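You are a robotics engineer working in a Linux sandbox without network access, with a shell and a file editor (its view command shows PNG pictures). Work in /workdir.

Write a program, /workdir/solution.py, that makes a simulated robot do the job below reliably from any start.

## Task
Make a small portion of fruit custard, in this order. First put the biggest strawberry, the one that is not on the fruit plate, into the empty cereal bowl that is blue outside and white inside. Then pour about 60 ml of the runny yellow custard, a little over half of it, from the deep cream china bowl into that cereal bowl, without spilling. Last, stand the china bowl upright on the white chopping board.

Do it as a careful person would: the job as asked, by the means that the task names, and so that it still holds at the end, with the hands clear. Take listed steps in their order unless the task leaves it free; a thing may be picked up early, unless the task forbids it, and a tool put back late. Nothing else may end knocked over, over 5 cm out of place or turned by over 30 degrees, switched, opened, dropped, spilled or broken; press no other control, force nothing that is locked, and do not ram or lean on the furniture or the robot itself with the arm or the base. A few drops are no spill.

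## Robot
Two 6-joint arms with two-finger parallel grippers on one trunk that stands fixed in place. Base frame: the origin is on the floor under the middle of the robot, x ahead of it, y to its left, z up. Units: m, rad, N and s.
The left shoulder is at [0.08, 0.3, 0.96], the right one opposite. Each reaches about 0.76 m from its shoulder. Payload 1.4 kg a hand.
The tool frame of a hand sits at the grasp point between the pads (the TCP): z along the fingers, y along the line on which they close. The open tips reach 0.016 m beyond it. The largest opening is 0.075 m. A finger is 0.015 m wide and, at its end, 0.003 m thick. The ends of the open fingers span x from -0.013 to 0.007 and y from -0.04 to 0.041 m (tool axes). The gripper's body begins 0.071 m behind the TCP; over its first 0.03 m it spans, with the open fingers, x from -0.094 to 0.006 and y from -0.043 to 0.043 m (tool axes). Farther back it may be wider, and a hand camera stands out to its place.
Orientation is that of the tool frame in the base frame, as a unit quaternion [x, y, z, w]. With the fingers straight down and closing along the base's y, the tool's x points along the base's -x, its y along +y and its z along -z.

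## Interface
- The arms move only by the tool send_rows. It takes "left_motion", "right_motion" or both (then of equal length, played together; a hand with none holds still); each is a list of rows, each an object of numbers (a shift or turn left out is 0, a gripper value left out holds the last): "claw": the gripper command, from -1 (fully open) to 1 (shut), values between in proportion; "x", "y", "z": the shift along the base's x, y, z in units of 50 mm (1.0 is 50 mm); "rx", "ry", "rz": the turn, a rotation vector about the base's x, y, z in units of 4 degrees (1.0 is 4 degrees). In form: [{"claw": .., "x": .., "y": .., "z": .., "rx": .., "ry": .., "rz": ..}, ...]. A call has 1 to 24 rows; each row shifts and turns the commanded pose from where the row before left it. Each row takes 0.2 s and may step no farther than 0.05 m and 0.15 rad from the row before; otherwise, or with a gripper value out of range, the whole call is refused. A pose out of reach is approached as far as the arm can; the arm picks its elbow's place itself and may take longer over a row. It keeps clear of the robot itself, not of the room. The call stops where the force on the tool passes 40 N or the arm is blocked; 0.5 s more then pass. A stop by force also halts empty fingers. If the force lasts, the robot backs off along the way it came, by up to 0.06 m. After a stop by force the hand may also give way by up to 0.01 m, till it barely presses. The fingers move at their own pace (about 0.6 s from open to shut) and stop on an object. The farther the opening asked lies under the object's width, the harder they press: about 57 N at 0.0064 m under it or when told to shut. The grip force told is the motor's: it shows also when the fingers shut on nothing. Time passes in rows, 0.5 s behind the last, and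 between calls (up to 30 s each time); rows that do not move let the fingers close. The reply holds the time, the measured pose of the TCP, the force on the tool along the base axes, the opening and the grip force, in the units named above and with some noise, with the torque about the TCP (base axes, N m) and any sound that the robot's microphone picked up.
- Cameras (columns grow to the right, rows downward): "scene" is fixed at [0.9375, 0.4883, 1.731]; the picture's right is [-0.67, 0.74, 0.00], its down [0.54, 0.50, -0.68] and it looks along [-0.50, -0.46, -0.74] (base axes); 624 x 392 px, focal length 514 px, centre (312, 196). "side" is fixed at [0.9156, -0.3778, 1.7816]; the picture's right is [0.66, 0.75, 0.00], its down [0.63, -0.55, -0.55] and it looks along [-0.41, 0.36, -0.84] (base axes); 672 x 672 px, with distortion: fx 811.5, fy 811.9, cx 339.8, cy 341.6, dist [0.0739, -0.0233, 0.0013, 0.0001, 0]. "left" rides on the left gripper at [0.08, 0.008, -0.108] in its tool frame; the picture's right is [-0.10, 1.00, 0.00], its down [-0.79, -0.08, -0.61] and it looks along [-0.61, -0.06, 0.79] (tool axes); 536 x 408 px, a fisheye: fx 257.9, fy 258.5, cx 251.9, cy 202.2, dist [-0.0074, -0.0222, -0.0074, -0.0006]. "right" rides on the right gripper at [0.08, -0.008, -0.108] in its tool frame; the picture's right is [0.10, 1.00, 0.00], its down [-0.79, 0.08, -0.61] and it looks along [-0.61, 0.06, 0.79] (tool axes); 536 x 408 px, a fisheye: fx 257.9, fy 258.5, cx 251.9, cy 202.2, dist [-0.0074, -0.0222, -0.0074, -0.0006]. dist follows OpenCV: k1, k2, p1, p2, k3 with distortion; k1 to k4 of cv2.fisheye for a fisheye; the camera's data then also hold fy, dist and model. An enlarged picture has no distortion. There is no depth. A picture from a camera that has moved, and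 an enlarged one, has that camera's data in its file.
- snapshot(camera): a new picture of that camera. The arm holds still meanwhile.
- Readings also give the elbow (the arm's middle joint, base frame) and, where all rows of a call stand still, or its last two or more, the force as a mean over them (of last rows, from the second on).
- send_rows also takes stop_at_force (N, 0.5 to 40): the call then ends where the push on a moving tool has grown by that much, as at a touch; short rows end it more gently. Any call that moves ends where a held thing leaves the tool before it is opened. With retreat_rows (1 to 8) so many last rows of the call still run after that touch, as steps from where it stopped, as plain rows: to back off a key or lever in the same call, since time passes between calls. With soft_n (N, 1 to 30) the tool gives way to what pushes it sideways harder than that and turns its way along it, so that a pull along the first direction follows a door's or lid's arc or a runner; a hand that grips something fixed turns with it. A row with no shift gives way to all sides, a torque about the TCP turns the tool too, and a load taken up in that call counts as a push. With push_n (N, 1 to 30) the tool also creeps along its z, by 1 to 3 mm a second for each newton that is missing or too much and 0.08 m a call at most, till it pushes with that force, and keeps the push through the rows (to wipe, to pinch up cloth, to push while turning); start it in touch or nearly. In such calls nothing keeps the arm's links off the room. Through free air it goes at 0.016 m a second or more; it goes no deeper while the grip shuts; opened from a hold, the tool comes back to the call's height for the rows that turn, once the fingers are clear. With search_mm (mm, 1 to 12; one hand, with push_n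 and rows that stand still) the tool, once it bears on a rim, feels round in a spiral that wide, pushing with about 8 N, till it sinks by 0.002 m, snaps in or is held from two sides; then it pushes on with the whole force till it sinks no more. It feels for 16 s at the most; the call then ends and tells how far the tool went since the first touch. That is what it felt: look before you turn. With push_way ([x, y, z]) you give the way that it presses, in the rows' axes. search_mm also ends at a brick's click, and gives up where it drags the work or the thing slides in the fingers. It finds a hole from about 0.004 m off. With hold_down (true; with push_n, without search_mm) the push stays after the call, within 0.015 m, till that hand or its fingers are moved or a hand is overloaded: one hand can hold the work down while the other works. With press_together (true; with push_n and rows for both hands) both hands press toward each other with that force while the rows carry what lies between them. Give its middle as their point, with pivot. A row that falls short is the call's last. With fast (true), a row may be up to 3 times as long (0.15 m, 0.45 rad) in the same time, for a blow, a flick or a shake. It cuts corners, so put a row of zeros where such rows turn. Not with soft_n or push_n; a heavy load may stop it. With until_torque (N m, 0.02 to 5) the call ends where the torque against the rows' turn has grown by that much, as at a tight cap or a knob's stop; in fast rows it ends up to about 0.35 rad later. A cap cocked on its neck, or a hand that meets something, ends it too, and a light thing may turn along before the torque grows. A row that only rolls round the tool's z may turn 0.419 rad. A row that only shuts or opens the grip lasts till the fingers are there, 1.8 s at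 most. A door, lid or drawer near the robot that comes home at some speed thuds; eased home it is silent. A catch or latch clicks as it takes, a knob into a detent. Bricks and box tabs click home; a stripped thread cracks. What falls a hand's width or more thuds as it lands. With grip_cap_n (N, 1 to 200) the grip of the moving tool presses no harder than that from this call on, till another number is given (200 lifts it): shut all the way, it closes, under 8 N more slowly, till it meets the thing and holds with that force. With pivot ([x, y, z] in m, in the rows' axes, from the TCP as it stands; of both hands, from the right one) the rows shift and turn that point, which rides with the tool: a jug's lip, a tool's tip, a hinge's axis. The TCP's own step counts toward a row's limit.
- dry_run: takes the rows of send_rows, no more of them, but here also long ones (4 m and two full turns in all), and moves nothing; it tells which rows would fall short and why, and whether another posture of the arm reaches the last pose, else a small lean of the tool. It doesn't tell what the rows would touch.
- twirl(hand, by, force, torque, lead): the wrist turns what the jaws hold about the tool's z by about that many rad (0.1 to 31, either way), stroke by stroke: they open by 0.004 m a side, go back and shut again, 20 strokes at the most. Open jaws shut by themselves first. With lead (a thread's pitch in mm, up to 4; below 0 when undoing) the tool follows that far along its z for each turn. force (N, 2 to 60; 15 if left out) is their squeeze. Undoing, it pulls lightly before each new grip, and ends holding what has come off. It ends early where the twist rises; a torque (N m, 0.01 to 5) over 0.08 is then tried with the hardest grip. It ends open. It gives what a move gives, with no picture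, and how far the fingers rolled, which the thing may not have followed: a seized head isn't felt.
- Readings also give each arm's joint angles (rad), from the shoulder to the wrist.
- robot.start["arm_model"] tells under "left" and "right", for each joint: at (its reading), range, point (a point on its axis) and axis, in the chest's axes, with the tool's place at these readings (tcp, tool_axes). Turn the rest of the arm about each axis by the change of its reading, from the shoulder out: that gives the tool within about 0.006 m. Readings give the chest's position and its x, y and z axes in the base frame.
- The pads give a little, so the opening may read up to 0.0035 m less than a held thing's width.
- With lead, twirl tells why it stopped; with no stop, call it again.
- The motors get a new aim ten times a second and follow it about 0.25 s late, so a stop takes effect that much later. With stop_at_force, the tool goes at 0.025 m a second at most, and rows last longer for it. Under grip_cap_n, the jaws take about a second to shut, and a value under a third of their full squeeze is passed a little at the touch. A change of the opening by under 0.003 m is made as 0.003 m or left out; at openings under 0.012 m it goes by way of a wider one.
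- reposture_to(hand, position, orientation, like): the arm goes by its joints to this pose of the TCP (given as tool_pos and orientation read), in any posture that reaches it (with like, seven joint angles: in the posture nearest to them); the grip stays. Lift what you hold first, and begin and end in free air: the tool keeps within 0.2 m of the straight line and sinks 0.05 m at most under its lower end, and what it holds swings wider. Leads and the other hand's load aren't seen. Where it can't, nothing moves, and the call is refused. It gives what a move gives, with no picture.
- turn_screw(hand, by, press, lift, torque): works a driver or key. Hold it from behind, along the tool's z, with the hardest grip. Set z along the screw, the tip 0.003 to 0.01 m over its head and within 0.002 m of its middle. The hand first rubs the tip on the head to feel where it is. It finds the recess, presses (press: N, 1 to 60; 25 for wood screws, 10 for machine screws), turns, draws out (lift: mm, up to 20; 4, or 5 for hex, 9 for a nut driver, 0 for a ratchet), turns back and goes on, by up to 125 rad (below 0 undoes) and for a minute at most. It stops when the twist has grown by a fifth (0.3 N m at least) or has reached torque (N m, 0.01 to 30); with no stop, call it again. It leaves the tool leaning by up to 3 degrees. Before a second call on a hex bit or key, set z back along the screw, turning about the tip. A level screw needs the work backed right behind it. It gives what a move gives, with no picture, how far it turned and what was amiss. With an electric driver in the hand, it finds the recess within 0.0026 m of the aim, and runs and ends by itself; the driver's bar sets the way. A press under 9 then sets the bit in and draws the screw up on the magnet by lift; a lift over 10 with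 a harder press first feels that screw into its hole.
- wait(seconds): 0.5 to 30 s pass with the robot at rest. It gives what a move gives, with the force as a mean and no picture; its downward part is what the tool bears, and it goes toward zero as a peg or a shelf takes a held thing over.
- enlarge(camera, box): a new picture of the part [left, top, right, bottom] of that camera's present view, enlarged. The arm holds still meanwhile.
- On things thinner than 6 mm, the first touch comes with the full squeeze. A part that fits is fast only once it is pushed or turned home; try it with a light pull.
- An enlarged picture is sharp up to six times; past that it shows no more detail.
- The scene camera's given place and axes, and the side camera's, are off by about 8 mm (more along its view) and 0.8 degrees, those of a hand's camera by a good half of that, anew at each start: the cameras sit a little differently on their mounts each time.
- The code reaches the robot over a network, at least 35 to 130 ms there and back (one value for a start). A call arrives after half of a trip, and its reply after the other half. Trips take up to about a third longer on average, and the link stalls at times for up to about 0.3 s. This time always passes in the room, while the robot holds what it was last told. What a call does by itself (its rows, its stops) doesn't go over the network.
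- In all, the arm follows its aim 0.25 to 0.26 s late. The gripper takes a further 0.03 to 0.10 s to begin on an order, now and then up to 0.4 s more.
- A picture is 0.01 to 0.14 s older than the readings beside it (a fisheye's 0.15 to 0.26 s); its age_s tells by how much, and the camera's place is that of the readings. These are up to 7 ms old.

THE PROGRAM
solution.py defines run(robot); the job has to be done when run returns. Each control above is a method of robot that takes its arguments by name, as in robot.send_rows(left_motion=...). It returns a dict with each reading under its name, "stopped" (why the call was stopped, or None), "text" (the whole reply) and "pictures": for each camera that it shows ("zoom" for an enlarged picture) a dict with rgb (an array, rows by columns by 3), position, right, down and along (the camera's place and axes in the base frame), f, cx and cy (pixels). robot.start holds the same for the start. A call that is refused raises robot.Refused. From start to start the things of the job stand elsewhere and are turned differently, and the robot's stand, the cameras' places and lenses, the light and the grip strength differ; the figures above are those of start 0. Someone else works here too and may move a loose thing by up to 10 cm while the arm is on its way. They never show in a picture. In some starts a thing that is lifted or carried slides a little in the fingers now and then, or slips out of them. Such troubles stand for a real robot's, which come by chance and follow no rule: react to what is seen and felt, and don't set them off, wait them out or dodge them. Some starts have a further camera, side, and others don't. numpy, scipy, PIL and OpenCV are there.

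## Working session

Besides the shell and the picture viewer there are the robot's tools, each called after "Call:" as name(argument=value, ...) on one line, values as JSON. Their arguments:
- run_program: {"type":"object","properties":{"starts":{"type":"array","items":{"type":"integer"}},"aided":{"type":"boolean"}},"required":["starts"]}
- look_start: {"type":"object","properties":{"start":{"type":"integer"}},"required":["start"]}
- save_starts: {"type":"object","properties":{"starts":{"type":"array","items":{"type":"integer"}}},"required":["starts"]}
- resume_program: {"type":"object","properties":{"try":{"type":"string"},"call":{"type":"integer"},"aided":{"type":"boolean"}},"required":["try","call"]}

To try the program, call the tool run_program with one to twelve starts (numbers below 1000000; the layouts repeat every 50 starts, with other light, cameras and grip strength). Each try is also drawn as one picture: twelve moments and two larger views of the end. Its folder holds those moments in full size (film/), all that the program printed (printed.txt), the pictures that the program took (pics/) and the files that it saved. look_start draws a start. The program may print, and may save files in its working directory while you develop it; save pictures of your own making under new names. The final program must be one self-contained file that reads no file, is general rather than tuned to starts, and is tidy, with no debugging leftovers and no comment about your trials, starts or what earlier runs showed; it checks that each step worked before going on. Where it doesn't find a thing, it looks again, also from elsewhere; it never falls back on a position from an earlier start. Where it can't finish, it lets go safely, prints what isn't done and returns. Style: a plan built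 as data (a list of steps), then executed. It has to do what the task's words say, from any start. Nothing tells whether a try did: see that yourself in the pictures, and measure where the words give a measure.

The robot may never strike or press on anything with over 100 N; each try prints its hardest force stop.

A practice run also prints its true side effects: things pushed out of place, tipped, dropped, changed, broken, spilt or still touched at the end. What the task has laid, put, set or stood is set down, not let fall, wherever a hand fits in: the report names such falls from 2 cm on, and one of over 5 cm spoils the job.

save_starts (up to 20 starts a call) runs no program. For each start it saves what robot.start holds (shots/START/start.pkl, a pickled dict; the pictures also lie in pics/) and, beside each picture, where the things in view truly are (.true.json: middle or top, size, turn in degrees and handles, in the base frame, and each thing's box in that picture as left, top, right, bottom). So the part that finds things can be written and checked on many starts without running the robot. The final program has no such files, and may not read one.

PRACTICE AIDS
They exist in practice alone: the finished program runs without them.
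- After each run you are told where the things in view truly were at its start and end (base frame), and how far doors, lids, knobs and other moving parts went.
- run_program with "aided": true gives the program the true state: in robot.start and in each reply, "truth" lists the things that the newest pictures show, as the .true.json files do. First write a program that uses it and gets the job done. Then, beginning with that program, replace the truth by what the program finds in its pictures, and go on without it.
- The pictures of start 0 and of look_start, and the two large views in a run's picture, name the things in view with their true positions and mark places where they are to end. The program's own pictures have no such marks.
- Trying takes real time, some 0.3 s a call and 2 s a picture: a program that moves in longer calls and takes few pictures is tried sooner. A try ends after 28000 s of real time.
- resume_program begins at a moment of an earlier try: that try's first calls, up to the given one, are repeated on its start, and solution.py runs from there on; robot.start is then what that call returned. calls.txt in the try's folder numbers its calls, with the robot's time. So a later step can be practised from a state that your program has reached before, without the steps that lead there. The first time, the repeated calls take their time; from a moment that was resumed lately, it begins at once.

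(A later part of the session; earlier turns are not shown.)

```bash
cd /workdir && cat src/a_head.py src/b_vision.py
```

```text
"""Fruit custard: strawberry into the cereal bowl, 60 ml of custard over it, china bowl onto the board.

The fixed cameras tell roughly where things are. The hand cameras measure each thing against the
hand just before it is touched, and the left one reads the custard's level between short pours.
"""
from collections import namedtuple
from contextlib import contextmanager, suppress
from functools import partial

import cv2
import numpy as np
from scipy.ndimage import map_coordinates
from scipy.optimize import least_squares
from scipy.spatial.transform import Rotation

UP = np.array([0.0, 0.0, 1.0])
DEG = np.pi / 180

PORTION_ML = 60.0
FILLING_ML = 110.0
BERRY_RADIUS = 0.018
BOARD_SIZE = np.array([0.30, 0.20])
BOARD_DOUBT = 0.04

# Heights of the counter, the board's top, the strawberry's middle and the two rims.
COUNTER_Z = 0.900
BOARD_Z = COUNTER_Z + 0.012
BERRY_Z = COUNTER_Z + BERRY_RADIUS
CHINA_Z = COUNTER_Z + 0.051
CEREAL_Z = COUNTER_Z + 0.068


class Trouble(Exception):
    """A step did not work; it may be tried again."""


class OutOfReach(Trouble):
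    """No pose of the hand does what is wanted."""


# ---------------------------------------------------------------- geometry

def unit(v):
    v = np.asarray(v, float)
    return v / np.maximum(np.linalg.norm(v, axis=-1, keepdims=True), 1e-12)


def rot(vector):
    return Rotation.from_rotvec(vector).as_matrix()


def rotvec(matrix):
    return Rotation.from_matrix(matrix).as_rotvec()


def angle_between(a, b):
    return np.arctan2(np.linalg.norm(np.cross(a, b), axis=-1), np.sum(a * b, axis=-1))


def turn_onto(a, b):
    """The shortest turn that takes direction a onto direction b."""
    return rot(unit(np.cross(a, b)) * angle_between(a, b))


def heading(angle):
    angle = np.asarray(angle, float)
    return np.stack([np.cos(angle), np.sin(angle), np.zeros_like(angle)], axis=-1)


def circle(count):
    return heading(np.arange(count) * 2 * np.pi / count)


def flat_distance(a, b):
    return np.linalg.norm((np.asarray(a) - b)[..., :2], axis=-1)


def at_height(point, z):
    return np.array([point[0], point[1], z])


def grid(*axes):
    """All combinations of the given values, one array per axis."""
    return [a.ravel() for a in np.meshgrid(*axes, indexing="ij")]


class BowlShape:
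    """A round bowl. Profiles are (radius, height) in mm from the middle of the rim, top down."""

    def __init__(self, outside, inside):
        self.outside = np.array(outside) / 1000
        self.inside = np.array(inside) / 1000
        self.radius = self.outside[:, 0].max()
        self.height = -self.outside[-1, 1]
        self.floor = self.inside[-1, 1]
        self.levels = np.arange(self.floor, self.inside[0, 1], 0.0001)
        self.volumes = np.cumsum(np.pi * self.inner_radius(self.levels) ** 2) * 0.0001 * 1e6
        self.skin = np.concatenate([circle(72) * r + UP * z for r, z in self.outside])
        outline = np.concatenate([[[0, self.floor]], self.inside[::-1], self.outside])
        start, run = outline[:-1], np.diff(outline, axis=0)
        offset = np.column_stack(grid(np.arange(120), np.arange(-80, 40)))[:, None] / 1000 - start
        share = np.clip(np.sum(offset * run, axis=-1) / np.sum(run * run, axis=-1), 0, 1)
        self.gaps = np.linalg.norm(offset - share[..., None] * run, axis=-1).min(axis=-1).reshape(120, 120)

    def inner_radius(self, level):
        return np.interp(level, self.inside[::-1, 1], self.inside[::-1, 0])

    def millilitres(self, level, tilt):
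        """What the bowl holds, tilted, up to a level that is measured from the middle of its rim."""
        radii = self.inner_radius(self.levels)
        wet = np.clip((level - self.levels * np.cos(tilt)) / (radii * np.sin(tilt) + 1e-6), -1, 1)
        return np.sum(radii ** 2 * (np.arccos(-wet) + wet * np.sqrt(1 - wet ** 2))) * 0.0001 * 1e6

    def level_of(self, millilitres):
        return float(np.interp(millilitres, self.volumes, self.levels))

    def gap(self, points):
        """Distance from the wall (true up to 4 cm) of points that are given from the middle of the rim."""
        cells = [1000 * np.hypot(points[..., 0], points[..., 1]), 1000 * points[..., 2] + 80]
        return map_coordinates(self.gaps, cells, order=1, mode="nearest")


CHINA = BowlShape(
    outside=[(53.4, 0), (54.8, -1.3), (54.3, -5), (53.2, -10), (52, -15), (50.3, -20), (48.3, -25),
             (46, -30), (43.2, -35), (39.6, -40), (34.5, -45), (27, -51)],
    inside=[(51.5, -1), (49.5, -10), (47.5, -16), (45.2, -21.4), (43.6, -25), (41.1, -30), (38, -35),
            (33.5, -40), (25, -44.5)])
CEREAL = BowlShape(
    outside=[(73.8, 0), (75, -2), (72.5, -15), (66, -30), (56, -45), (37, -61), (36, -68)],
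    inside=[(72, -1), (69, -15), (62.5, -30), (53.5, -43.7), (48.6, -48.5), (43.8, -52.6), (38.5, -57),
            (33, -61.2)])
BERRY_LUMP = BowlShape(outside=[(10, 20), (21, 8), (21, -17)], inside=[(9, 19), (1, 18)])

# A thing as seen. For a bowl: the middle of its rim and its axis. For the board: the middle of its top
# and the way of its long side. support tells how well the picture bears it out.
Seen = namedtuple("Seen", "place axis support")

# ---------------------------------------------------------------- pictures

class View:
    """A picture with its camera and the colour measures that the finders use."""

    def __init__(self, picture):
        self.position = np.array(picture["position"], float)
        axes = np.column_stack([picture["right"], picture["down"], picture["along"]])
        self.axes = Rotation.from_matrix(axes).as_matrix()
        self.focal = np.array([picture["f"], picture.get("fy", picture["f"])])
        self.centre = np.array([picture["cx"], picture["cy"]]) - 0.5
        self.model, self.dist = picture.get("model"), picture.get("dist")
        self.size = np.array(picture["rgb"].shape[1::-1])
        rgb = cv2.GaussianBlur(picture["rgb"].astype(np.float32), (0, 0), 0.8)
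        red, green, blue = np.moveaxis(rgb, -1, 0)
        self.log = np.log(rgb + 10)
        self.light = np.log(red + 10)
        self.yellow = (np.minimum(red, green) - blue) / ((red + green) / 2 + 10)
        self.red = (red - np.maximum(green, blue)) / (red + 10)
        self.blue = (blue - np.maximum(red, 0.7 * green)) / (blue + 10)

    def turn_about(self, point, turn):
        self.position = point + turn @ (self.position - point)
        self.axes = turn @ self.axes

    def project(self, points):
        local = (np.asarray(points, float) - self.position) @ self.axes
        across, ahead = local[..., :2], local[..., 2:]
        k = self.dist
        if self.model == "fisheye":
            angle = np.arctan2(np.linalg.norm(across, axis=-1, keepdims=True), ahead)
            s = np.minimum(angle ** 2, 1.7)
            plane = unit(across) * angle * (1 + s * (k[0] + s * (k[1] + s * (k[2] + s * k[3]))))
            plane = np.where(angle > 1.1, 10.0, plane)
        else:
            plane = across / np.maximum(ahead, 1e-3)
            if self.model:
                s = np.minimum(np.sum(plane ** 2, axis=-1, keepdims=True), 1)
                plane = plane * (1 + s * (k[0] + s * (k[1] + s * k[4])))
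        return plane * self.focal + self.centre

    def shows(self, points, margin=2):
        pixels = self.project(points)
        return np.all((pixels >= margin) & (pixels < self.size - margin), axis=-1)

    @staticmethod
    def read(channel, pixels):
        """The channel at an array of pixels; not a number outside the picture."""
        table = np.clip(pixels.reshape(-1, pixels.shape[-2], 2), -99, 9999).astype(np.float32)
        values = cv2.remap(channel, table[..., 0], table[..., 1], cv2.INTER_LINEAR,
                           borderMode=cv2.BORDER_CONSTANT, borderValue=(np.nan,) * 4)
        return values.reshape(pixels.shape[:-1] + channel.shape[2:])


CELL = 0.004
WORK_AREA = np.stack(np.meshgrid(np.arange(0.20, 0.92, CELL), np.arange(-0.70, 0.70, CELL), [0.0],
                                 indexing="ij"), axis=-1)[:, :, 0]
SHOULDERS = np.array([[0.08, 0.3, 0.96], [0.08, -0.3, 0.96]])
FROM_SHOULDER = np.min([flat_distance(WORK_AREA, s) for s in SHOULDERS], axis=0)


def masked_mean(values, kernel, least=0.5):
    """Mean of a top-down map under a kernel; not a number where too little of it is in view."""
    kernel = kernel.astype(np.float32) / kernel.sum()
    seen = np.isfinite(values).astype(np.float32)
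    total, share = (cv2.filter2D(m, -1, kernel, borderType=cv2.BORDER_CONSTANT)
                    for m in (np.nan_to_num(values), seen))
    return np.where(share > least, total / np.maximum(share, 1e-3), np.nan)


def ring_mean(values, inner, outer):
    steps = np.arange(-int(outer / CELL) - 1, int(outer / CELL) + 2) * CELL
    distance = np.hypot(*np.meshgrid(steps, steps))
    return masked_mean(values, (distance >= inner) & (distance <= outer))


def best_spots(view, score_at, height, allowed, count):
    """The best-scoring separate places on a top-down map of the picture at that height."""
    scores = score_at(view.project(WORK_AREA + UP * height))
    scores = np.where(allowed & np.isfinite(scores), scores, 0)
    spots = []
    while len(spots) < count and scores.max() > 0:
        spots.append(WORK_AREA[np.unravel_index(scores.argmax(), scores.shape)] + UP * height)
        scores[flat_distance(WORK_AREA, spots[-1]) < 0.05] = 0
    return spots


def find_edges(view, channel, points, next_points, middle, reach):
    """For points on an outline: the nearest strong edge in the picture, its normal and its strength."""
    pixels = view.project(points)
    along = unit(view.project(next_points) - pixels)
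    normals = np.column_stack([along[:, 1], -along[:, 0]])
    normals *= np.sign(np.sum((pixels - view.project(middle)) * normals, axis=1, keepdims=True))
    steps = np.arange(-np.ceil(reach) - 1, np.ceil(reach) + 1.1, 0.5)
    profile = view.read(channel, pixels[:, None] + steps[:, None] * normals[:, None])
    drop = np.nan_to_num(profile[:, :-4] - profile[:, 4:])
    if drop.ndim == 3:
        drop = np.linalg.norm(drop * [0.7, 0.7, 0.4], axis=-1)
    steps = steps[2:-2]
    peak = np.clip((drop * np.exp(-0.5 * (steps / steps[-1]) ** 2)).argmax(axis=1), 1, len(steps) - 2)
    before, top, after = (drop[np.arange(len(drop)), peak + k] for k in (-1, 0, 1))
    shift = steps[peak] + 0.25 * np.clip((before - after) / np.minimum(before - 2 * top + after, -1e-6), -2, 2)
    return pixels + shift[:, None] * normals, normals, top


def fit_outline(view, shape, outlines, start, reaches, tilt_doubt):
    """Move a bowl's model until its outlines lie on edges in the picture.

    outlines(eye) gives (channel, points, next points) in the bowl's frame for a camera at eye.
    The tilt is bounded, since a rim looks the same when it is tilted over to the other side of the camera.
    """
    upright = turn_onto(UP, start.axis)
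    x, limits = np.concatenate([start.place, [0, 0]]), np.array([np.inf] * 3 + [0.4] * 2)

    def frame(x):
        return upright @ rot([x[3], x[4], 0])

    for reach in reaches:
        rim, axes = x[:3], frame(x)
        scale = np.ptp(view.project(rim + circle(16) * shape.radius @ axes.T), axis=0).max() / (2 * shape.radius)
        if not view.shows(rim, -50) or scale > 1e4:
            return Seen(start.place, start.axis, 0.0)
        parts = [(points, *find_edges(view, channel, rim + points @ axes.T, rim + onward @ axes.T,
                                      rim + points.mean(axis=0) @ axes.T, max(reach * scale, 2.5)))
                 for channel, points, onward in outlines((view.position - rim) @ axes) if len(points) > 5]
        model, found, normals, strength = (np.concatenate(column) for column in zip(*parts))
        weight = np.clip(strength / 0.15, 0, 1)

        def misses(x):
            return np.sum((view.project(x[:3] + model @ frame(x).T) - found) * normals, axis=1)

        softness = max(0.6, reach * scale / 6)
        x = least_squares(
            lambda x: np.concatenate([softness * np.arctan(misses(x) / softness) * weight, x[3:] / tilt_doubt]),
            x, x_scale=[0.01, 0.01, 0.01, 0.1, 0.1], bounds=(-limits, limits), max_nfev=20).x
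    confirmed = (np.abs(misses(x)) < max(1.0, 0.0007 * scale)) & (strength > 0.05)
    return Seen(x[:3], frame(x)[:, 2], confirmed.mean())


def rim_crossing(eye, points):
    """How far from a bowl's axis the lines of sight to points pass the plane of its rim."""
    return np.linalg.norm(points[..., :2] + (eye - points)[..., :2]
                          * (-points[..., 2:] / (eye[2] - points[..., 2:])), axis=-1)


def silhouette(shape, eye):
    """Points along the outline that a bowl shows to a camera at eye, and points just after them."""
    sight = (shape.skin - eye) @ turn_onto(UP, unit(-eye))
    flat = sight[:, :2] / sight[:, 2:]
    hull = cv2.convexHull(flat.astype(np.float32), returnPoints=False)[:, 0]
    hull = np.append(hull, hull[0])
    length = np.concatenate([[0], np.cumsum(np.linalg.norm(np.diff(flat[hull], axis=0), axis=1))])
    marks = np.linspace(0, length[-1], 120, endpoint=False)
    return [np.column_stack([np.interp(m, length, c) for c in shape.skin[hull].T])
            for m in (marks, marks + length[-1] / 500)]


def fit_cereal(view, start, reaches):
    """Fit the cereal bowl by its white rim; seen from the side, by the near part of that and by its silhouette."""
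    rim = circle(120) * CEREAL.outside[0, 0] - UP * 0.0004

    def outlines(eye):
        if angle_between(eye, UP) < 60 * DEG:
            return [(view.light, rim, np.roll(rim, -1, axis=0))]
        points, onward = silhouette(CEREAL, eye)
        near = unit(rim) @ unit(at_height(eye, 0)) > 0.2
        far = (points[:, 2] >= -0.004) & (points @ at_height(eye, 0) < 0)
        flanks = (-0.047 < points[:, 2]) & (points[:, 2] < -0.004)
        return [(view.light, rim[near], np.roll(rim, -1, axis=0)[near]), (view.log, points[far], onward[far]),
                (view.blue, points[flanks], onward[flanks])]

    return fit_outline(view, CEREAL, outlines, start, reaches, tilt_doubt=0.15)


def fit_china(view, start, reaches, millilitres):
    """Fit the china bowl by its silhouette and by the part of its rim that has custard behind it."""
    level = CHINA.level_of(millilitres)
    lip = circle(120) * CHINA.inside[0, 0] + UP * CHINA.inside[0, 1]

    def outlines(eye):
        behind = lip + (lip - eye) * (level - lip[0, 2]) / min(lip[0, 2] - eye[2], -1e-4)
        edged = flat_distance(behind, 0) < CHINA.inner_radius(level) - 0.005
        return [(view.log, *silhouette(CHINA, eye)), (view.yellow, lip[edged], np.roll(lip, -1, axis=0)[edged])]

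    return fit_outline(view, CHINA, outlines, start, reaches, tilt_doubt=0.1)


def custard_in(view, shape, bowl, up):
    """Millilitres under the level line at which a bowl's inner wall turns yellow; None without such a line."""
    axes = turn_onto(UP, bowl.axis)
    wall = circle(120) * shape.inner_radius(shape.levels)[:, None, None] + UP * shape.levels[:, None, None]
    in_sight = rim_crossing((view.position - bowl.place) @ axes, wall) < shape.inside[0, 0] - 0.003
    yellow = np.where(in_sight, view.read(view.yellow, view.project(bowl.place + wall @ axes.T)), np.nan)
    height = wall @ (up @ axes)
    step = np.clip(yellow[:-12] - yellow[12:], -0.3, 0.3)
    usable = np.isfinite(step) & (height[12:] - height[:-12] > 0.0005)
    borders = np.arange(-0.07, 0, 0.0002)
    total, count = (np.histogram(height[6:-6][usable], borders, weights=w)[0] for w in (step[usable], None))
    line = total / np.maximum(count, 50)
    if line.max() < 0.04:
        return None
    weight = np.maximum(line - 0.6 * line.max(), 0) * (np.abs(np.arange(len(line)) - line.argmax()) <= 6)
    return shape.millilitres(np.average(borders[1:] - 0.0001, weights=weight), angle_between(bowl.axis, up))


def search_area(near, limit):
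    return FROM_SHOULDER < limit if near is None else flat_distance(WORK_AREA, near) < 0.15


def upright_bowls(view, score, fit, reaches, height, sunk, near, limit):
    """Bowls fitted where one is expected, else at the best spots for a score that looks that far sunk under the rim.

    The expected place is also tried with the short reaches alone, which clutter behind the bowl cannot lead astray.
    """
    def plausible(bowl):
        in_place = (bowl.support > 0.66 and flat_distance(SHOULDERS, bowl.place).min() < limit if near is None
                    else bowl.support > 0.55 and flat_distance(bowl.place, near) < 0.18)
        return in_place and angle_between(bowl.axis, UP) < 20 * DEG and abs(bowl.place[2] - height) < 0.08

    bowls = [] if near is None else [fit(Seen(near, UP, 0), reaches[first:]) for first in (0, 2)]
    if all(bowl.support < 0.7 for bowl in filter(plausible, bowls)):
        bowls += [fit(Seen(spot + UP * sunk, UP, 0), reaches) for z in height - sunk + np.array([-0.015, 0, 0.015])
                  for spot in best_spots(view, score, z, search_area(near, limit), 4 if near is None else 2)]
    return sorted(filter(plausible, bowls), key=lambda bowl: -bowl.support)


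def blue_share(view, shape, bowl):
    """How much of a bowl's outside looks blue; not a number where too little of it is in sight."""
    points = bowl.place + shape.skin
    in_sight = (rim_crossing(view.position - bowl.place, shape.skin) > shape.radius + 0.002) & view.shows(points)
    blue = view.read(view.blue, view.project(points))[in_sight]
    return np.mean(blue > 0.15) if len(blue) > 20 else np.nan


def find_cereal(view, near=None):
    """The bowl that is white inside and blue outside."""
    def score(pixels):
        light, blue = view.read(view.light, pixels), np.clip(view.read(view.blue, pixels) - 0.1, 0, 0.3)
        paler = np.minimum(ring_mean(light, 0.058, 0.071), ring_mean(light, 0, 0.058) + 0.3)
        bluer = ring_mean(blue, 0.075, 0.092) - 2 * ring_mean(blue, 0, 0.072)
        return paler - ring_mean(light, 0.078, 0.092) + 12 * bluer

    def blue_outside(bowl):
        share = blue_share(view, CEREAL, bowl)
        return bowl.support > 0.7 if np.isnan(share) else share > 0.25

    bowls = upright_bowls(view, score, partial(fit_cereal, view), (0.016, 0.010, 0.005, 0.003, 0.002),
                          CEREAL_Z, 0, near, limit=0.84)
    return next(filter(blue_outside, bowls), None)


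def find_china(view, near=None, millilitres=FILLING_ML):
    """The cream bowl with custard in it. Where it is expected, the custard may be hidden or glare."""
    def score(pixels):
        yellow = np.clip(view.read(view.yellow, pixels), 0, 0.6)
        pool = sum(ring_mean(yellow, 0, radius) for radius in (0.02, 0.032, 0.044)) / 3
        return pool - 0.5 * np.maximum(ring_mean(yellow, 0.060, 0.076), 0.2)

    def is_china(bowl):
        if blue_share(view, CHINA, bowl) > 0.45:
            return False
        pool = bowl.place + circle(40) * np.linspace(0, 0.04, 9)[:, None, None]
        return (np.mean(view.read(view.yellow, view.project(pool)) > 0.3) > 0.12
                or near is not None and np.linalg.norm(bowl.place - near) < 0.035 and bowl.support > 0.65)

    bowls = upright_bowls(view, score, partial(fit_china, view, millilitres=millilitres),
                          (0.010, 0.007, 0.004, 0.002, 0.0015),
                          CHINA_Z if near is None else near[2], -CHINA.level_of(millilitres) / 2, near, limit=0.70)
    return next(filter(is_china, bowls), None)


def berry_in(view, cereal):
    inside = cereal.place + circle(40) * np.linspace(0.005, 0.045, 9)[:, None, None] + UP * (CEREAL.floor + 0.025)
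    return np.mean(view.read(view.red, view.project(inside)) > 0.35) > 0.03


def red_blob(view, spot):
    """Direction and apparent radius (rad) of the red patch that the camera sees at spot."""
    sight = spot - view.position
    steps = np.linspace(-1, 1, 121) * 2.6 * BERRY_RADIUS / np.linalg.norm(sight)
    frame = turn_onto(UP, unit(sight))
    rays = np.stack(np.meshgrid(steps, steps, [1.0]), axis=-1)[:, :, 0] @ frame.T
    red = np.nan_to_num(view.read(view.red, view.project(view.position + rays)))
    redness = red / max(np.percentile(red[45:76, 45:76], 85), 0.45)
    core = cv2.morphologyEx((redness > 0.62).astype(np.uint8), cv2.MORPH_OPEN, np.ones((5, 5), np.uint8))
    contours = cv2.findContours(core, cv2.RETR_EXTERNAL, cv2.CHAIN_APPROX_NONE)[0]
    if not contours:
        return None
    # The outline also takes in the thin red edge that the leaves cut off from the core.
    middle, radius = cv2.minEnclosingCircle(max(contours, key=cv2.contourArea))
    points = cv2.findNonZero((redness > 0.54).astype(np.uint8))
    moments = cv2.moments(cv2.convexHull(points[np.linalg.norm(points[:, 0] - middle, axis=1) < 1.15 * radius]))
    x, y = (np.interp(moments[m] / moments["m00"], np.arange(121), steps) for m in ("m10", "m01"))
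    return unit(frame @ [x, y, 1]), np.sqrt(moments["m00"] / np.pi) * (steps[1] - steps[0])


def find_berry(view, near=None):
    """The strawberry that lies by itself on the counter; its distance follows from its height and size."""
    def score(pixels):
        red = np.clip((view.read(view.red, pixels) - 0.3) / 0.2, 0, 1)
        return ring_mean(red, 0, 0.016) - 4 * ring_mean(red, 0.040, 0.075) - 0.3

    for spot in best_spots(view, score, BERRY_Z, search_area(near, 0.70), 3):
        blob = red_blob(view, spot)
        if blob is None:
            continue
        ray, radius = blob
        by_size, by_height = BERRY_RADIUS / np.sin(radius), (BERRY_Z - view.position[2]) / ray[2]
        if 0.7 < by_size / by_height < 1.4:
            weights = [(0.04 * by_size) ** -2, (0.005 / ray[2]) ** -2]
            return Seen(view.position + ray * np.average([by_size, by_height], weights=weights), UP, 1.0)
    return None


def find_board(view, near=None):
    """The chopping board: an even, pale rectangle of its size, with nothing of the kind around it.

    A poor likeness, as of a board that is half hidden, counts only where the board is expected.
    """
    pixels = view.project(WORK_AREA + UP * BOARD_Z)
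    light, tinted = view.read(view.log[..., 1].copy(), pixels), np.abs(view.read(view.yellow, pixels))
    rough = np.minimum(np.abs(light - cv2.medianBlur(np.nan_to_num(light), 5)), 0.06)
    pale = np.clip(light - np.nanpercentile(light, 50) - 0.2, -0.3, 0.5) - 8 * rough - np.maximum(tinted - 0.15, 0)
    pale = np.nan_to_num(pale).astype(np.float32)
    x, y = np.meshgrid(*[np.arange(-52, 53) * CELL] * 2, indexing="ij")
    yaws = np.arange(0, 180, 3) * DEG

    def likeness(yaw):
        beyond = np.maximum(np.abs(x * np.cos(yaw) + y * np.sin(yaw)) - BOARD_SIZE[0] / 2,
                            np.abs(y * np.cos(yaw) - x * np.sin(yaw)) - BOARD_SIZE[1] / 2)
        inside, border, around, farther = (band / np.float32(band.sum()) for band in (
            (low <= beyond) & (beyond < high) for low, high in ((-1, 0), (-0.015, 0), (0, 0.015), (0.005, 0.02))))
        return (cv2.filter2D(pale, -1, inside + border - around, borderType=cv2.BORDER_CONSTANT)
                - 4.7 * cv2.filter2D(np.clip(pale, 0, 0.3), -1, farther, borderType=cv2.BORDER_CONSTANT))

    scores, least = np.array([likeness(yaw) for yaw in yaws]) * search_area(near, 0.72), 0.5
    if near is not None and scores.max() < least:
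        scores, least = scores * (flat_distance(WORK_AREA, near) < 0.02), 0.1
    turn, row, column = np.unravel_index(scores.argmax(), scores.shape)
    board = Seen(WORK_AREA[row, column] + UP * BOARD_Z, heading(yaws[turn]), scores.max())
    return board if board.support > least else None


def fingertip_pixel(view, guess, outward, slant):
    """The tip of a dark finger that rises from the picture's lower edge, searched around guess."""
    pixels = np.stack(np.meshgrid(*[np.arange(-25, 25.1, 0.5)] * 2), axis=-1) + guess
    share = np.linspace(0, 1, 8)[:, None]
    edges = [(np.zeros((4, 2)), [0, -1]),
             ([-3 * outward, 4] + share * [30 * slant, 30], [-outward, 0]),
             ([2 * outward, 1] + share * [18 * outward + 26 * slant, 25], [0.8 * outward, -0.6])]
    light = view.log.mean(axis=-1)
    contrast = sum(np.clip(view.read(light, pixels + point + 2 * np.array(normal))
                           - view.read(light, pixels + point - 2 * np.array(normal)), -1, 0.5)
                   for points, normal in edges for point in points)
    return pixels[np.unravel_index(np.nanargmax(contrast), contrast.shape)]


def camera_offset(view, position, axes):
    """How far a hand camera sits from its stated place (tool axes), told by the open fingertips."""
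    tips = position + np.array([[0.0064, -0.039, 0.0153], [0.0064, 0.039, 0.0153]]) @ axes.T
    slant = -axes[:, 0] @ view.axes[:, 0]
    seen = [fingertip_pixel(view, guess, outward, slant) for guess, outward in zip(view.project(tips), (-1, 1))]
    fit = least_squares(lambda shift: np.append(view.project(tips - axes @ shift) - seen, shift / 0.005),
                        np.zeros(3), x_scale=0.001)
    return fit.x if np.abs(fit.fun).max() < 3.5 else np.zeros(3)
```

```bash
cd /workdir && cat src/c_arm.py src/d_poses.py
```

```text
# ---------------------------------------------------------------- arms

JOINTS = [0, 1, 3, 4, 5, 6]
FINGERS_DOWN = np.diag([-1.0, 1.0, -1.0])
FULL_OPENING = 0.075
LEAST_GRIP_N = 1.0
SLACK_GRIP_N = 1.2
MOST_LEAN = 15 * DEG
MOST_SAG = 0.05


class Arm:
    """The kinematics of one arm, for many postures at once."""

    def __init__(self, start, side):
        model, chest = start["arm_model"][side], np.array(start["chest position"])
        self.zero = np.array(model["at"])[JOINTS]
        self.pivots = np.array(model["point"])[JOINTS] + chest
        self.axles = unit(np.array(model["axis"])[JOINTS])
        self.tcp = np.array(model["tcp"]) + chest
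        self.tool = Rotation.from_matrix(np.array(model["tool_axes"]).T).as_matrix()
        # A margin on every joint, and a wide one before the elbow stretches out.
        self.low, self.high = (np.array(model["range"])[JOINTS] + [0.08, -0.08]).T
        self.low[2] = 0.42

    def bearing(self, points):
        offset = np.asarray(points) - self.pivots[0]
        return np.arctan2(offset[..., 1], offset[..., 0])

    def chain(self, postures):
        """Tool positions and axes, with each joint's pivot and axle."""
        turn, shift = np.tile(np.eye(3), (len(postures), 1, 1)), 0
        pivots, axles = [], []
        for pivot, axle, angles in zip(self.pivots, self.axles, (postures - self.zero).T):
            pivots.append(turn @ pivot + shift)
            axles.append(turn @ axle)
            turn = turn @ rot(angles[:, None] * axle)
            shift = pivots[-1] - turn @ pivot
        return turn @ self.tcp + shift, turn @ self.tool, np.stack(pivots, 1), np.stack(axles, 1)

    def poses(self, postures):
        return self.chain(postures)[:2]

    def solve(self, positions, axes):
        """Postures for tool poses, and which of the poses they reach."""
        postures = np.tile([0, 0.6, 1.2, 0.5, 1.57, 0], (len(positions), 1))
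        postures[:, 0] = self.bearing(positions) * self.axles[0, 2]
        for _ in range(25):
            tcp, tool, pivots, axles = self.chain(postures)
            miss = np.hstack([positions - tcp, 0.2 * rotvec(axes @ tool.transpose(0, 2, 1))])
            slopes = np.concatenate([np.cross(axles, tcp[:, None] - pivots), 0.2 * axles], axis=2)
            step = np.linalg.solve(slopes @ slopes.transpose(0, 2, 1) + 1e-4 * np.eye(6),
                                   slopes @ miss[..., None])[..., 0]
            step /= np.maximum(1, 2 * np.abs(step).max(axis=1, keepdims=True))
            postures = np.clip(postures + step, self.low, self.high)
        return postures, np.linalg.norm(miss, axis=1) < 0.001


def hand_skin(opening):
    """Points on the fingers, the gripper's body, the camera and the wrist, in the tool's frame."""
    z, share, side, outer = grid(np.linspace(0.007, -0.065, 10), [0, 0.5, 1], [-1, 1], [0, 1])
    slanted = np.interp(z, [-0.06, -0.04, 0.015], [-0.09, -0.05, -0.007])
    thickness = np.interp(z, [-0.05, -0.02, 0.015], [0.0235, 0.0095, 0.003])
    fingers = np.column_stack([0.007 + share * (slanted - 0.007), side * (opening / 2 + outer * thickness), z])
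    body = np.column_stack(grid(np.linspace(-0.094, 0.006, 6), np.linspace(-0.048, 0.048, 9), [-0.07, -0.10]))
    camera = np.column_stack(grid([0.074, 0.100], [-0.02, 0, 0.02], [-0.105, -0.131]))
    boom = np.linspace([0, 0, -0.128], [0.075, 0, -0.114], 8)
    wrist = np.concatenate([circle(12) * 0.04 + [-0.044, 0, z] for z in (-0.13, -0.17, -0.21, -0.25)])
    return np.concatenate([fingers, body, camera, boom, wrist])


def placed(points, positions, axes):
    """Points of the tool's frame at each of the poses."""
    return positions[:, None] + points @ axes.transpose(0, 2, 1)


class Hand:
    """One arm with its gripper and camera. Its pose is the readings put right by shift and lean."""

    def __init__(self, robot, side, readings):
        self.robot, self.side, self.readings = robot, side, readings
        self.arm = Arm(robot.start, side)
        self.outward = 1 if side == "left" else -1
        self.shift, self.lean = np.zeros(3), np.eye(3)
        self.holds = None
        self.rest = self.solve(self.position[None] + [-0.03, 0, 0.145], rot([[0, -15 * DEG, 0]]) @ self.axes)[0][0]
        self.camera = View(robot.start["pictures"][side])
        self.camera_offset = camera_offset(self.camera, self.position, self.axes)
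        self.camera.position = self.axes.T @ (self.camera.position - self.position)
        self.camera.axes = self.axes.T @ self.camera.axes

    def reading(self, name):
        return self.readings[f"{self.side}_{name}"]

    @property
    def position(self):
        return self.reading("tool_pos") + self.shift

    @property
    def axes(self):
        return Rotation.from_quat(self.reading("orientation")).as_matrix() @ self.lean

    @property
    def posture(self):
        return np.array(self.reading("joint angles"))[JOINTS]

    def solve(self, positions, axes):
        return self.arm.solve(positions - self.shift, axes @ self.lean.T)

    def send(self, rows, **options):
        for first in range(0, len(rows), 24):
            reply = self.robot.send_rows(**{f"{self.side}_motion": rows[first:first + 24]}, **options)
            self.readings.update(reply)
            if reply["stopped"]:
                self.wait(1.5)
                raise Trouble(f"the {self.side} arm was stopped: {reply['stopped']}")

    def wait(self, seconds):
        self.readings.update(self.robot.wait(seconds=seconds))

    def follow(self, positions, axes):
        """Step from each pose to the next, beginning where the hand is."""
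        steps = np.hstack([np.diff(positions, axis=0) / 0.05,
                           rotvec(axes[1:] @ axes[:-1].transpose(0, 2, 1)) / (4 * DEG)])
        self.send([dict(zip(("x", "y", "z", "rx", "ry", "rz"), step)) for step in steps.tolist()])

    def glide(self, position, axes=None, step=0.02, turn=0.08):
        """Go in a straight line, by at most step (m) and turn (rad) in a row."""
        shift = position - self.position
        swing = np.zeros(3) if axes is None else rotvec(axes @ self.axes.T)
        rows = int(max(np.linalg.norm(shift) / step, np.linalg.norm(swing) / turn)) + 1
        share = np.linspace(0, 1, rows + 1)[:, None]
        self.follow(shift * share, rot(swing * share))

    def settle(self, position, axes, step=0.01, turn=0.05, tolerance=0.002):
        """Glide, then make up for what the soft joints leave undone."""
        for _ in range(5):
            self.glide(position, axes, step, turn)
            if (np.linalg.norm(position - self.position) < tolerance
                    and np.linalg.norm(rotvec(axes @ self.axes.T)) < 1.5 * DEG):
                return
        if np.linalg.norm(position - self.position) > 0.012:
            raise Trouble(f"the {self.side} hand does not get to its place")

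    def swing(self, posture):
        """Go to a posture by the joints."""
        for _ in range(3):
            positions, axes = self.arm.poses(np.linspace(self.posture, posture, 30))
            longest = max(np.linalg.norm(np.diff(positions, axis=0), axis=1).max() / 0.035,
                          np.linalg.norm(rotvec(axes[1:] @ axes[:-1].transpose(0, 2, 1)), axis=1).max() / 0.12)
            self.follow(*self.arm.poses(np.linspace(self.posture, posture, int(longest * 29) + 2)))
            if np.abs(self.posture - posture).max() < 0.2:
                return
        raise Trouble(f"the {self.side} arm does not get to its posture")

    def travel(self, position, axes):
        self.swing(self.solve(position[None], axes[None])[0][0])

    def rise(self, height=1.0):
        """Go up until all of the hand is at least that high; an arm that is stretched out also draws back."""
        lowest = placed(hand_skin(FULL_OPENING), self.position[None], self.axes[None])[..., 2].min()
        if lowest < height - 0.01:
            back = np.interp(self.posture[2], [0.7, 1.0], [0.55, 0]) * heading(self.arm.bearing(self.position))
            self.glide(self.position + (UP - back) * (height - lowest))

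    def withdraw(self, aside=0.0):
        """Go to the resting posture in front of the counter, turned outward by aside (rad)."""
        self.rise()
        self.swing(self.rest + np.eye(6)[0] * self.outward * self.arm.axles[0, 2] * aside)

    def come_down(self, position, axes):
        """Settle on a pose from above; where something holds the hand just short of it, ease off and stay there."""
        self.glide(position, axes, step=0.008, turn=0.05)
        in_vain = np.zeros(3)
        for _ in range(10):
            before = self.position
            if np.linalg.norm(position - before) < 0.003 or np.abs(in_vain).max() > 0.015:
                break
            self.glide(position, axes)
            in_vain = np.where(np.abs(self.position - before) < 0.001, in_vain + position - before, 0.0)
        if np.abs(in_vain).max() > 0.005:
            self.glide(self.position - in_vain)
        if np.linalg.norm(position - self.position) > 0.018:
            raise Trouble(f"something is in the way of the {self.side} hand")

    def touch_down(self, height):
        """Sink in short steps till the hand stays behind them, near the height where its load should land.

        The first steps may go into the joints' friction, so a halt counts only after the hand has sunk.
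        """
        heights = [self.position[2]]
        while heights[-1] > height - 0.03 and len(heights) < 18:
            self.glide(self.position - UP * 0.005, step=0.003)
            heights.append(self.position[2])
            under_way = heights[0] - heights[-1] > 0.005 or len(heights) > 6
            if under_way and len(heights) > 2 and heights[-3] - heights[-1] < 0.003 and heights[-1] < height + 0.025:
                self.glide(self.position + UP * 0.004)
                return
        raise Trouble("nothing is there to stand on")

    def open(self, opening=FULL_OPENING):
        self.holds = None
        self.send([{"claw": 1 - 2 * opening / FULL_OPENING}])

    def release(self):
        self.open(min(self.reading("width") + 0.03, FULL_OPENING))

    def shut(self, force):
        self.send([{"claw": 1.0}, {}, {}], grip_cap_n=force)

    def shut_softly(self, widest):
        """Stop the fingers at the touch, since more force may come as one crushing step.

        A slack hold is taken anew. Fingers that stop farther apart than widest may be dragging, and try higher up.
        """
        self.shut(LEAST_GRIP_N)
        for _ in range(4):
            dragging = self.reading("width") > widest
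            if dragging or self.reading("gripper_force") < SLACK_GRIP_N:
                self.release()
                if dragging:
                    self.glide(self.position + UP * 0.004)
                self.shut(LEAST_GRIP_N)

    def view_of(self, picture):
        view = View(picture)
        view.position = view.position + self.shift
        view.turn_about(self.position, self.axes @ self.lean @ self.axes.T)
        view.position = view.position + self.axes @ self.camera_offset
        return view

    def look(self):
        return self.view_of(self.robot.snapshot(camera=self.side)["pictures"][self.side])

    def look_closely(self, points):
        """An enlarged view of the given points."""
        pixels = self.camera.project((points - self.position) @ self.axes)
        return self.view_of(enlarged(self.robot, self.side, pixels, self.camera.size))

    def level_by(self, thing, height):
        """Take a thing that stands upright at a known height as plumb line and gauge; gives where it then is.

        Gives None, and changes nothing, where the readings would have to be farther off than they can be.
        """
        turn = turn_onto(thing.axis, UP)
        place = self.position + turn @ (thing.place - self.position)
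        lean, shift = self.lean @ rot(rotvec(turn) @ self.axes), self.shift + UP * (height - place[2])
        if np.linalg.norm(rotvec(lean)) > MOST_LEAN or abs(shift[2]) > MOST_SAG:
            return None
        self.lean, self.shift = lean, shift
        return at_height(place, height)

    def grip_on(self, bowl):
        """A bowl's pose in the tool's frame."""
        return Seen((bowl.place - self.position) @ self.axes, bowl.axis @ self.axes, bowl.support)


def enlarged(robot, camera, pixels, size):
    low = np.clip(pixels.min(axis=0), 0, size - 40)
    high = np.clip(pixels.max(axis=0), low + 40, size)
    return robot.enlarge(camera=camera, box=[int(v) for v in (*low, *high)])["pictures"]["zoom"]


# ---------------------------------------------------------------- choosing poses

BERRY_AHEAD = 0.004
BERRY_OPENING = 0.048
RIM_OPENING = 0.0375
BERRY_HOVER = 0.085
RIM_HOVERS = ((0.08, 0.85), (0.056, 0.55))
CARRY_Z = CEREAL_Z + CHINA.height + 0.019
LANDING = 0.018
EASY_REACH = 0.66
PINCH_REACH = 0.72
SMALL_DRAW = 0.038
MOST_ASTRAY = 0.046
GOOD_MARGIN = 0.054
LEAST_MARGIN = 0.038


def about_up(angles):
    return rot(np.multiply.outer(angles, UP))


def over(hand, positions, height, back=0.55):
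    """Higher up, and drawn back toward the shoulder by that share of the height."""
    return positions + UP * height - back * height * heading(hand.arm.bearing(positions))


def aloft(hand, positions, height):
    """Higher up with a load: drawn back only where the reach needs it, else away from the counter's edge."""
    back = np.interp(flat_distance(positions, hand.arm.pivots[0]), [0.48, 0.56], [-0.12, 0.55])
    return over(hand, positions, height, back[..., None])


def board_margin(board, points):
    """How far inside the board's edges points lie."""
    local = (points - board.place) @ np.array([board.axis, np.cross(UP, board.axis)]).T
    return np.min(BOARD_SIZE / 2 - np.abs(local), axis=-1)


# A thing to keep clear of. gap gives how far points are from it; what spills at a knock gets a wide berth.
Obstacle = namedtuple("Obstacle", "gap spills")


def bowl_obstacle(shape, place):
    return Obstacle(lambda points: shape.gap(points - place), spills=shape is CHINA)


def board_obstacle(board):
    return Obstacle(lambda points: np.maximum(-board_margin(board, points), points[..., 2] - BOARD_Z), spills=False)


def choose(hand, stages, merit, skin, obstacles, what):
    """Index of the best candidate whose poses are in reach and clear of the obstacles at every stage."""
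    alive = np.arange(len(merit))
    room, berth, elbow = (np.full(len(merit), ample) for ample in (0.018, 0.038, 0.9))
    for positions, axes in stages:
        postures, reached = hand.solve(positions[alive], axes[alive])
        alive, postures = alive[reached], postures[reached]
        points = placed(skin, positions[alive], axes[alive])
        room[alive] = np.minimum(room[alive], points[:, skin[:, 2] < -0.05, 2].min(axis=1) - COUNTER_Z)
        for obstacle in obstacles:
            gaps = obstacle.gap(points).min(axis=1)
            room[alive] = np.minimum(room[alive], gaps)
            if obstacle.spills:
                berth[alive] = np.minimum(berth[alive], gaps)
        elbow[alive] = np.minimum(elbow[alive], postures[:, 2])
        alive = alive[room[alive] > 0.005]
        if not len(alive):
            raise OutOfReach(f"the {hand.side} hand cannot reach {what}")
    safety = 100 * room + np.interp(berth, [0, 0.026, 0.038], [0, 2.6, 3.0]) + 1.5 * elbow
    return alive[np.argmax((merit + safety)[alive])]


def turning_cost(hand, axes):
    return 0.3 * np.linalg.norm(rotvec(axes @ hand.axes.T), axis=1)


def leaning_axes(hand, place, veer, pitch, roll):
    """Fingers down, then pitched away from the shoulder and rolled about themselves."""
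    return about_up(hand.arm.bearing(place) + veer) @ rot(np.outer(pitch, [0, -1, 0])) @ FINGERS_DOWN @ about_up(roll)


def berry_grip_pose(hand, berry, obstacles):
    """A pose round the strawberry that has both fingertips about equally high over the counter."""
    veer, pitch, roll = grid(np.arange(-60, 61, 10) * DEG, np.arange(10, 56, 5) * DEG, np.arange(-20, 21, 10) * DEG)
    axes = leaning_axes(hand, berry, veer, pitch, roll)
    positions = berry - axes[:, :, 2] * BERRY_AHEAD
    merit = -1.5 * pitch - 0.3 * np.abs(veer) - 8 * np.abs(axes[:, 2, 1]) - turning_cost(hand, axes)
    stages = [(positions + UP * height, axes) for height in (0, BERRY_HOVER, 0.05, 0.025)]
    best = choose(hand, stages, merit, hand_skin(FULL_OPENING), obstacles, "the strawberry")
    return positions[best], axes[best]


def berry_release_pose(hand, cereal, obstacles):
    """A pose that has the strawberry as low in the cereal bowl as the hand's size and reach allow."""
    pitch, roll, beyond, lift = grid(np.arange(34, 75, 4) * DEG, np.arange(-45, 46, 15) * DEG,
                                     np.arange(-0.04, 0.025, 0.008), [0.005, 0.010, 0.015, 0.022, 0.029, 0.036])
    axes = leaning_axes(hand, cereal, 0 * pitch, pitch, roll)
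    berries = (cereal + np.outer(beyond, heading(hand.arm.bearing(cereal)))
               + np.outer(CEREAL.floor + BERRY_RADIUS + lift, UP))
    positions = berries - axes[:, :, 2] * BERRY_AHEAD
    merit = (-50 * lift - 60 * np.maximum(lift - 0.015, 0) - 10 * np.abs(beyond) - 0.6 * np.abs(roll) - 0.5 * pitch
             - 500 * np.maximum(BERRY_RADIUS + 0.004 - CEREAL.gap(berries - cereal), 0) - turning_cost(hand, axes))
    stages = [(over(hand, positions, height), axes) for height in (0, 0.03, CEREAL_Z + 0.065 - positions[:, 2:])]
    best = choose(hand, stages, merit, hand_skin(BERRY_OPENING), obstacles, "into the cereal bowl")
    return positions[best], axes[best]


def rim_pinch(hand, radius, depth, wall_lean, slant):
    """A bowl in the tool's frame, pinched by its outward wall with the fingers slanting along the rim."""
    axes = rot([0, -wall_lean, 0]) @ rot([-slant, 0, 0]) @ np.array([[0, -hand.outward, 0], [1, 0, 0], [0, 0, -1.0]])
    return Seen(np.array([radius, 0, depth]) @ axes, UP @ axes, 1.0)


def china_pinch(hand):
    return rim_pinch(hand, 0.049, 0.016, 19 * DEG, 56 * DEG)


def cereal_pinches(hand):
    return [rim_pinch(hand, 0.070, 0.010, 16 * DEG, slant * DEG) for slant in range(44, 69, 4)]


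def holding(grip, rims, frames):
    """Tool poses that put a held bowl at rims, turned to frames (x from the fingers across the bowl)."""
    across = unit(grip.place - grip.axis * (grip.place @ grip.axis))
    axes = frames @ np.array([across, np.cross(grip.axis, across), grip.axis])
    return rims - axes @ grip.place, axes


def rim_grip_pose(hand, rim, pinches, obstacles, shift):
    """A pose to pinch a bowl's wall from, with room to come down on it and to slide it by shift."""
    yaw = np.arange(10, 111, 4) * DEG
    frames = about_up(hand.arm.bearing(rim) - hand.outward * yaw)
    positions, axes = map(np.concatenate, zip(*[holding(pinch, rim, frames) for pinch in pinches]))
    merit = -np.tile(np.abs(yaw - 60 * DEG), len(pinches)) - turning_cost(hand, axes)
    stages = [(positions, axes), (positions + shift, axes), (over(hand, positions + shift, 0.03), axes)]
    stages += [(over(hand, positions, *hover), axes) for hover in RIM_HOVERS]
    best = choose(hand, stages, merit, hand_skin(RIM_OPENING), obstacles, "the bowl's rim")
    return positions[best], axes[best]


# How to pour: the point under the lip, the bowl's yaw, and the way of the lip in the bowl's frame.
Pour = namedtuple("Pour", "target yaw lip")


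def pouring(hand, grip, pour, tilt):
    """Tool poses with the china bowl tilted about its lip, which comes forward and down before it drips."""
    frames = about_up(pour.yaw) @ rot(np.cross(UP, heading(pour.lip)) * np.asarray(tilt)[..., None])
    height = np.interp(tilt, [0, 22 * DEG, 50 * DEG], [CARRY_Z - CEREAL_Z, 0.050, 0.031])
    back = np.interp(tilt, [0, 16 * DEG], [0.02, 0])[..., None] * heading(hand.arm.bearing(pour.target))
    lip = (frames @ heading(pour.lip)[..., None])[..., 0] * CHINA.radius
    return holding(grip, pour.target + np.multiply.outer(height, UP) - back - lip, frames)


def pour_plan(hand, grip, cereal):
    yaw, lip, nearer = grid(np.arange(32, 93, 6) * DEG, np.arange(5, 76, 10) * DEG, np.arange(0, 0.041, 0.008))
    bearing = hand.arm.bearing(cereal)
    targets = cereal - 0.012 * heading(bearing + yaw + lip) - np.outer(nearer, heading(bearing))
    pours = Pour(targets, bearing + yaw, lip)
    stages = [pouring(hand, grip, pours, tilt * DEG) for tilt in (16, 0, 35, 52)]
    merit = (-0.5 * np.abs(lip - 45 * DEG) - 0.5 * np.abs(yaw - 62 * DEG) - 25 * nearer
             - turning_cost(hand, stages[1][1]))
    best = choose(hand, stages, merit, hand_skin(0.005), [bowl_obstacle(CEREAL, cereal)], "over the cereal bowl")
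    return Pour(*(values[best] for values in pours))


def places_on(board):
    """Places for the rim of the china bowl as it stands on the board, and how good each is."""
    along, across = grid(*[np.linspace(-half, half, int(half / 0.004)) for half in BOARD_SIZE / 2 - LEAST_MARGIN])
    rims = board.place + np.outer(along, board.axis) + np.outer(across, np.cross(UP, board.axis)) + UP * CHINA.height
    return rims, np.interp(board_margin(board, rims), [LEAST_MARGIN, GOOD_MARGIN, 0.08], [-2.0, 2.0, 3.0])


def places_between(home, board, cereal):
    """Free places on the counter between the china bowl's own and the board, the better where the left hand reaches."""
    x, y = grid(np.linspace(home[0], board.place[0], 5), np.linspace(home[1], board.place[1], 60))
    rims = np.column_stack([x, y, np.full(len(x), CHINA_Z)])
    room = np.minimum(flat_distance(rims, cereal) - CEREAL.radius, -board_margin(board, rims)) - CHINA.radius
    worth = 40 * np.minimum(room, 0.04) - 40 * np.maximum(flat_distance(rims, SHOULDERS[0]) - 0.62, 0)
    free = room >= min(room[0], 0.01)
    return rims[free], worth[free]


def standing_pose(hand, grip, rims, worth, obstacles):
    """A pose that stands the held china bowl at the best of the given places for its rim."""
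    index, yaw = grid(np.arange(len(rims)), np.arange(36, 85, 12) * DEG)
    positions, axes = holding(grip, rims[index], about_up(hand.arm.bearing(rims[index]) - hand.outward * yaw))
    merit = (worth[index] - 0.3 * np.abs(yaw - 60 * DEG) - np.linalg.norm(positions - hand.position, axis=1)
             - turning_cost(hand, axes))
    stages = [(positions + UP * LANDING, axes), (positions + UP * 0.003, axes),
              (aloft(hand, positions, CARRY_Z - rims[0, 2]), axes)]
    skin = np.concatenate([hand_skin(RIM_OPENING), grip.place + circle(36) * CHINA.radius @ turn_onto(UP, grip.axis).T])
    best = choose(hand, stages, merit, skin, obstacles, "a place for the china bowl")
    return positions[best], axes[best]


def viewing_posture(hand, place, distance=0.3):
    """A posture that shows the camera place from above, with the hand well off to its own side of it."""
    skin = hand_skin(0)[::5]
    sights = place + np.concatenate([circle(8) * 0.085, circle(8) * 0.06 + [0.03, -0.06 * hand.outward, 0.07]])
    random = np.random.default_rng(0)
    postures = random.uniform(hand.arm.low, hand.arm.high, (20000, 6))
    for spread in (0.3, 0.2, 0.1, 0.05, 0.03):
        positions, axes = hand.arm.poses(postures)
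        points = placed(skin, positions, axes)
        local = (sights - positions[:, None]) @ axes - hand.camera.position
        x, y, z = np.moveaxis(unit(local) @ hand.camera.axes, -1, 0)
        hidden = np.maximum.reduce([y + 0.2 - 0.5 * np.abs(x), -0.62 - y, 0.68 - z, np.zeros_like(x)]).max(axis=1)
        intrusion = np.maximum.reduce([1.06 - points[..., 2], points[..., 0] - place[0] - 0.04, 0.22 - points[..., 0],
                                       0.09 - hand.outward * (points[..., 1] - place[1])]).max(axis=1)
        eye = positions + axes @ hand.camera.position - place
        merit = (np.minimum(unit(eye)[:, 2], 0.85) - 2 * np.abs(np.linalg.norm(eye, axis=1) - distance) - 4 * hidden
                 - 20 * np.maximum(intrusion, 0) - 0.03 * np.linalg.norm(postures - hand.posture, axis=1))
        best = postures[np.argsort(-merit)[:40]]
        postures = np.repeat(best, 100, axis=0) + random.normal(0, spread, (4000, 6))
        postures = np.clip(postures, hand.arm.low, hand.arm.high)
    return best[0]
```

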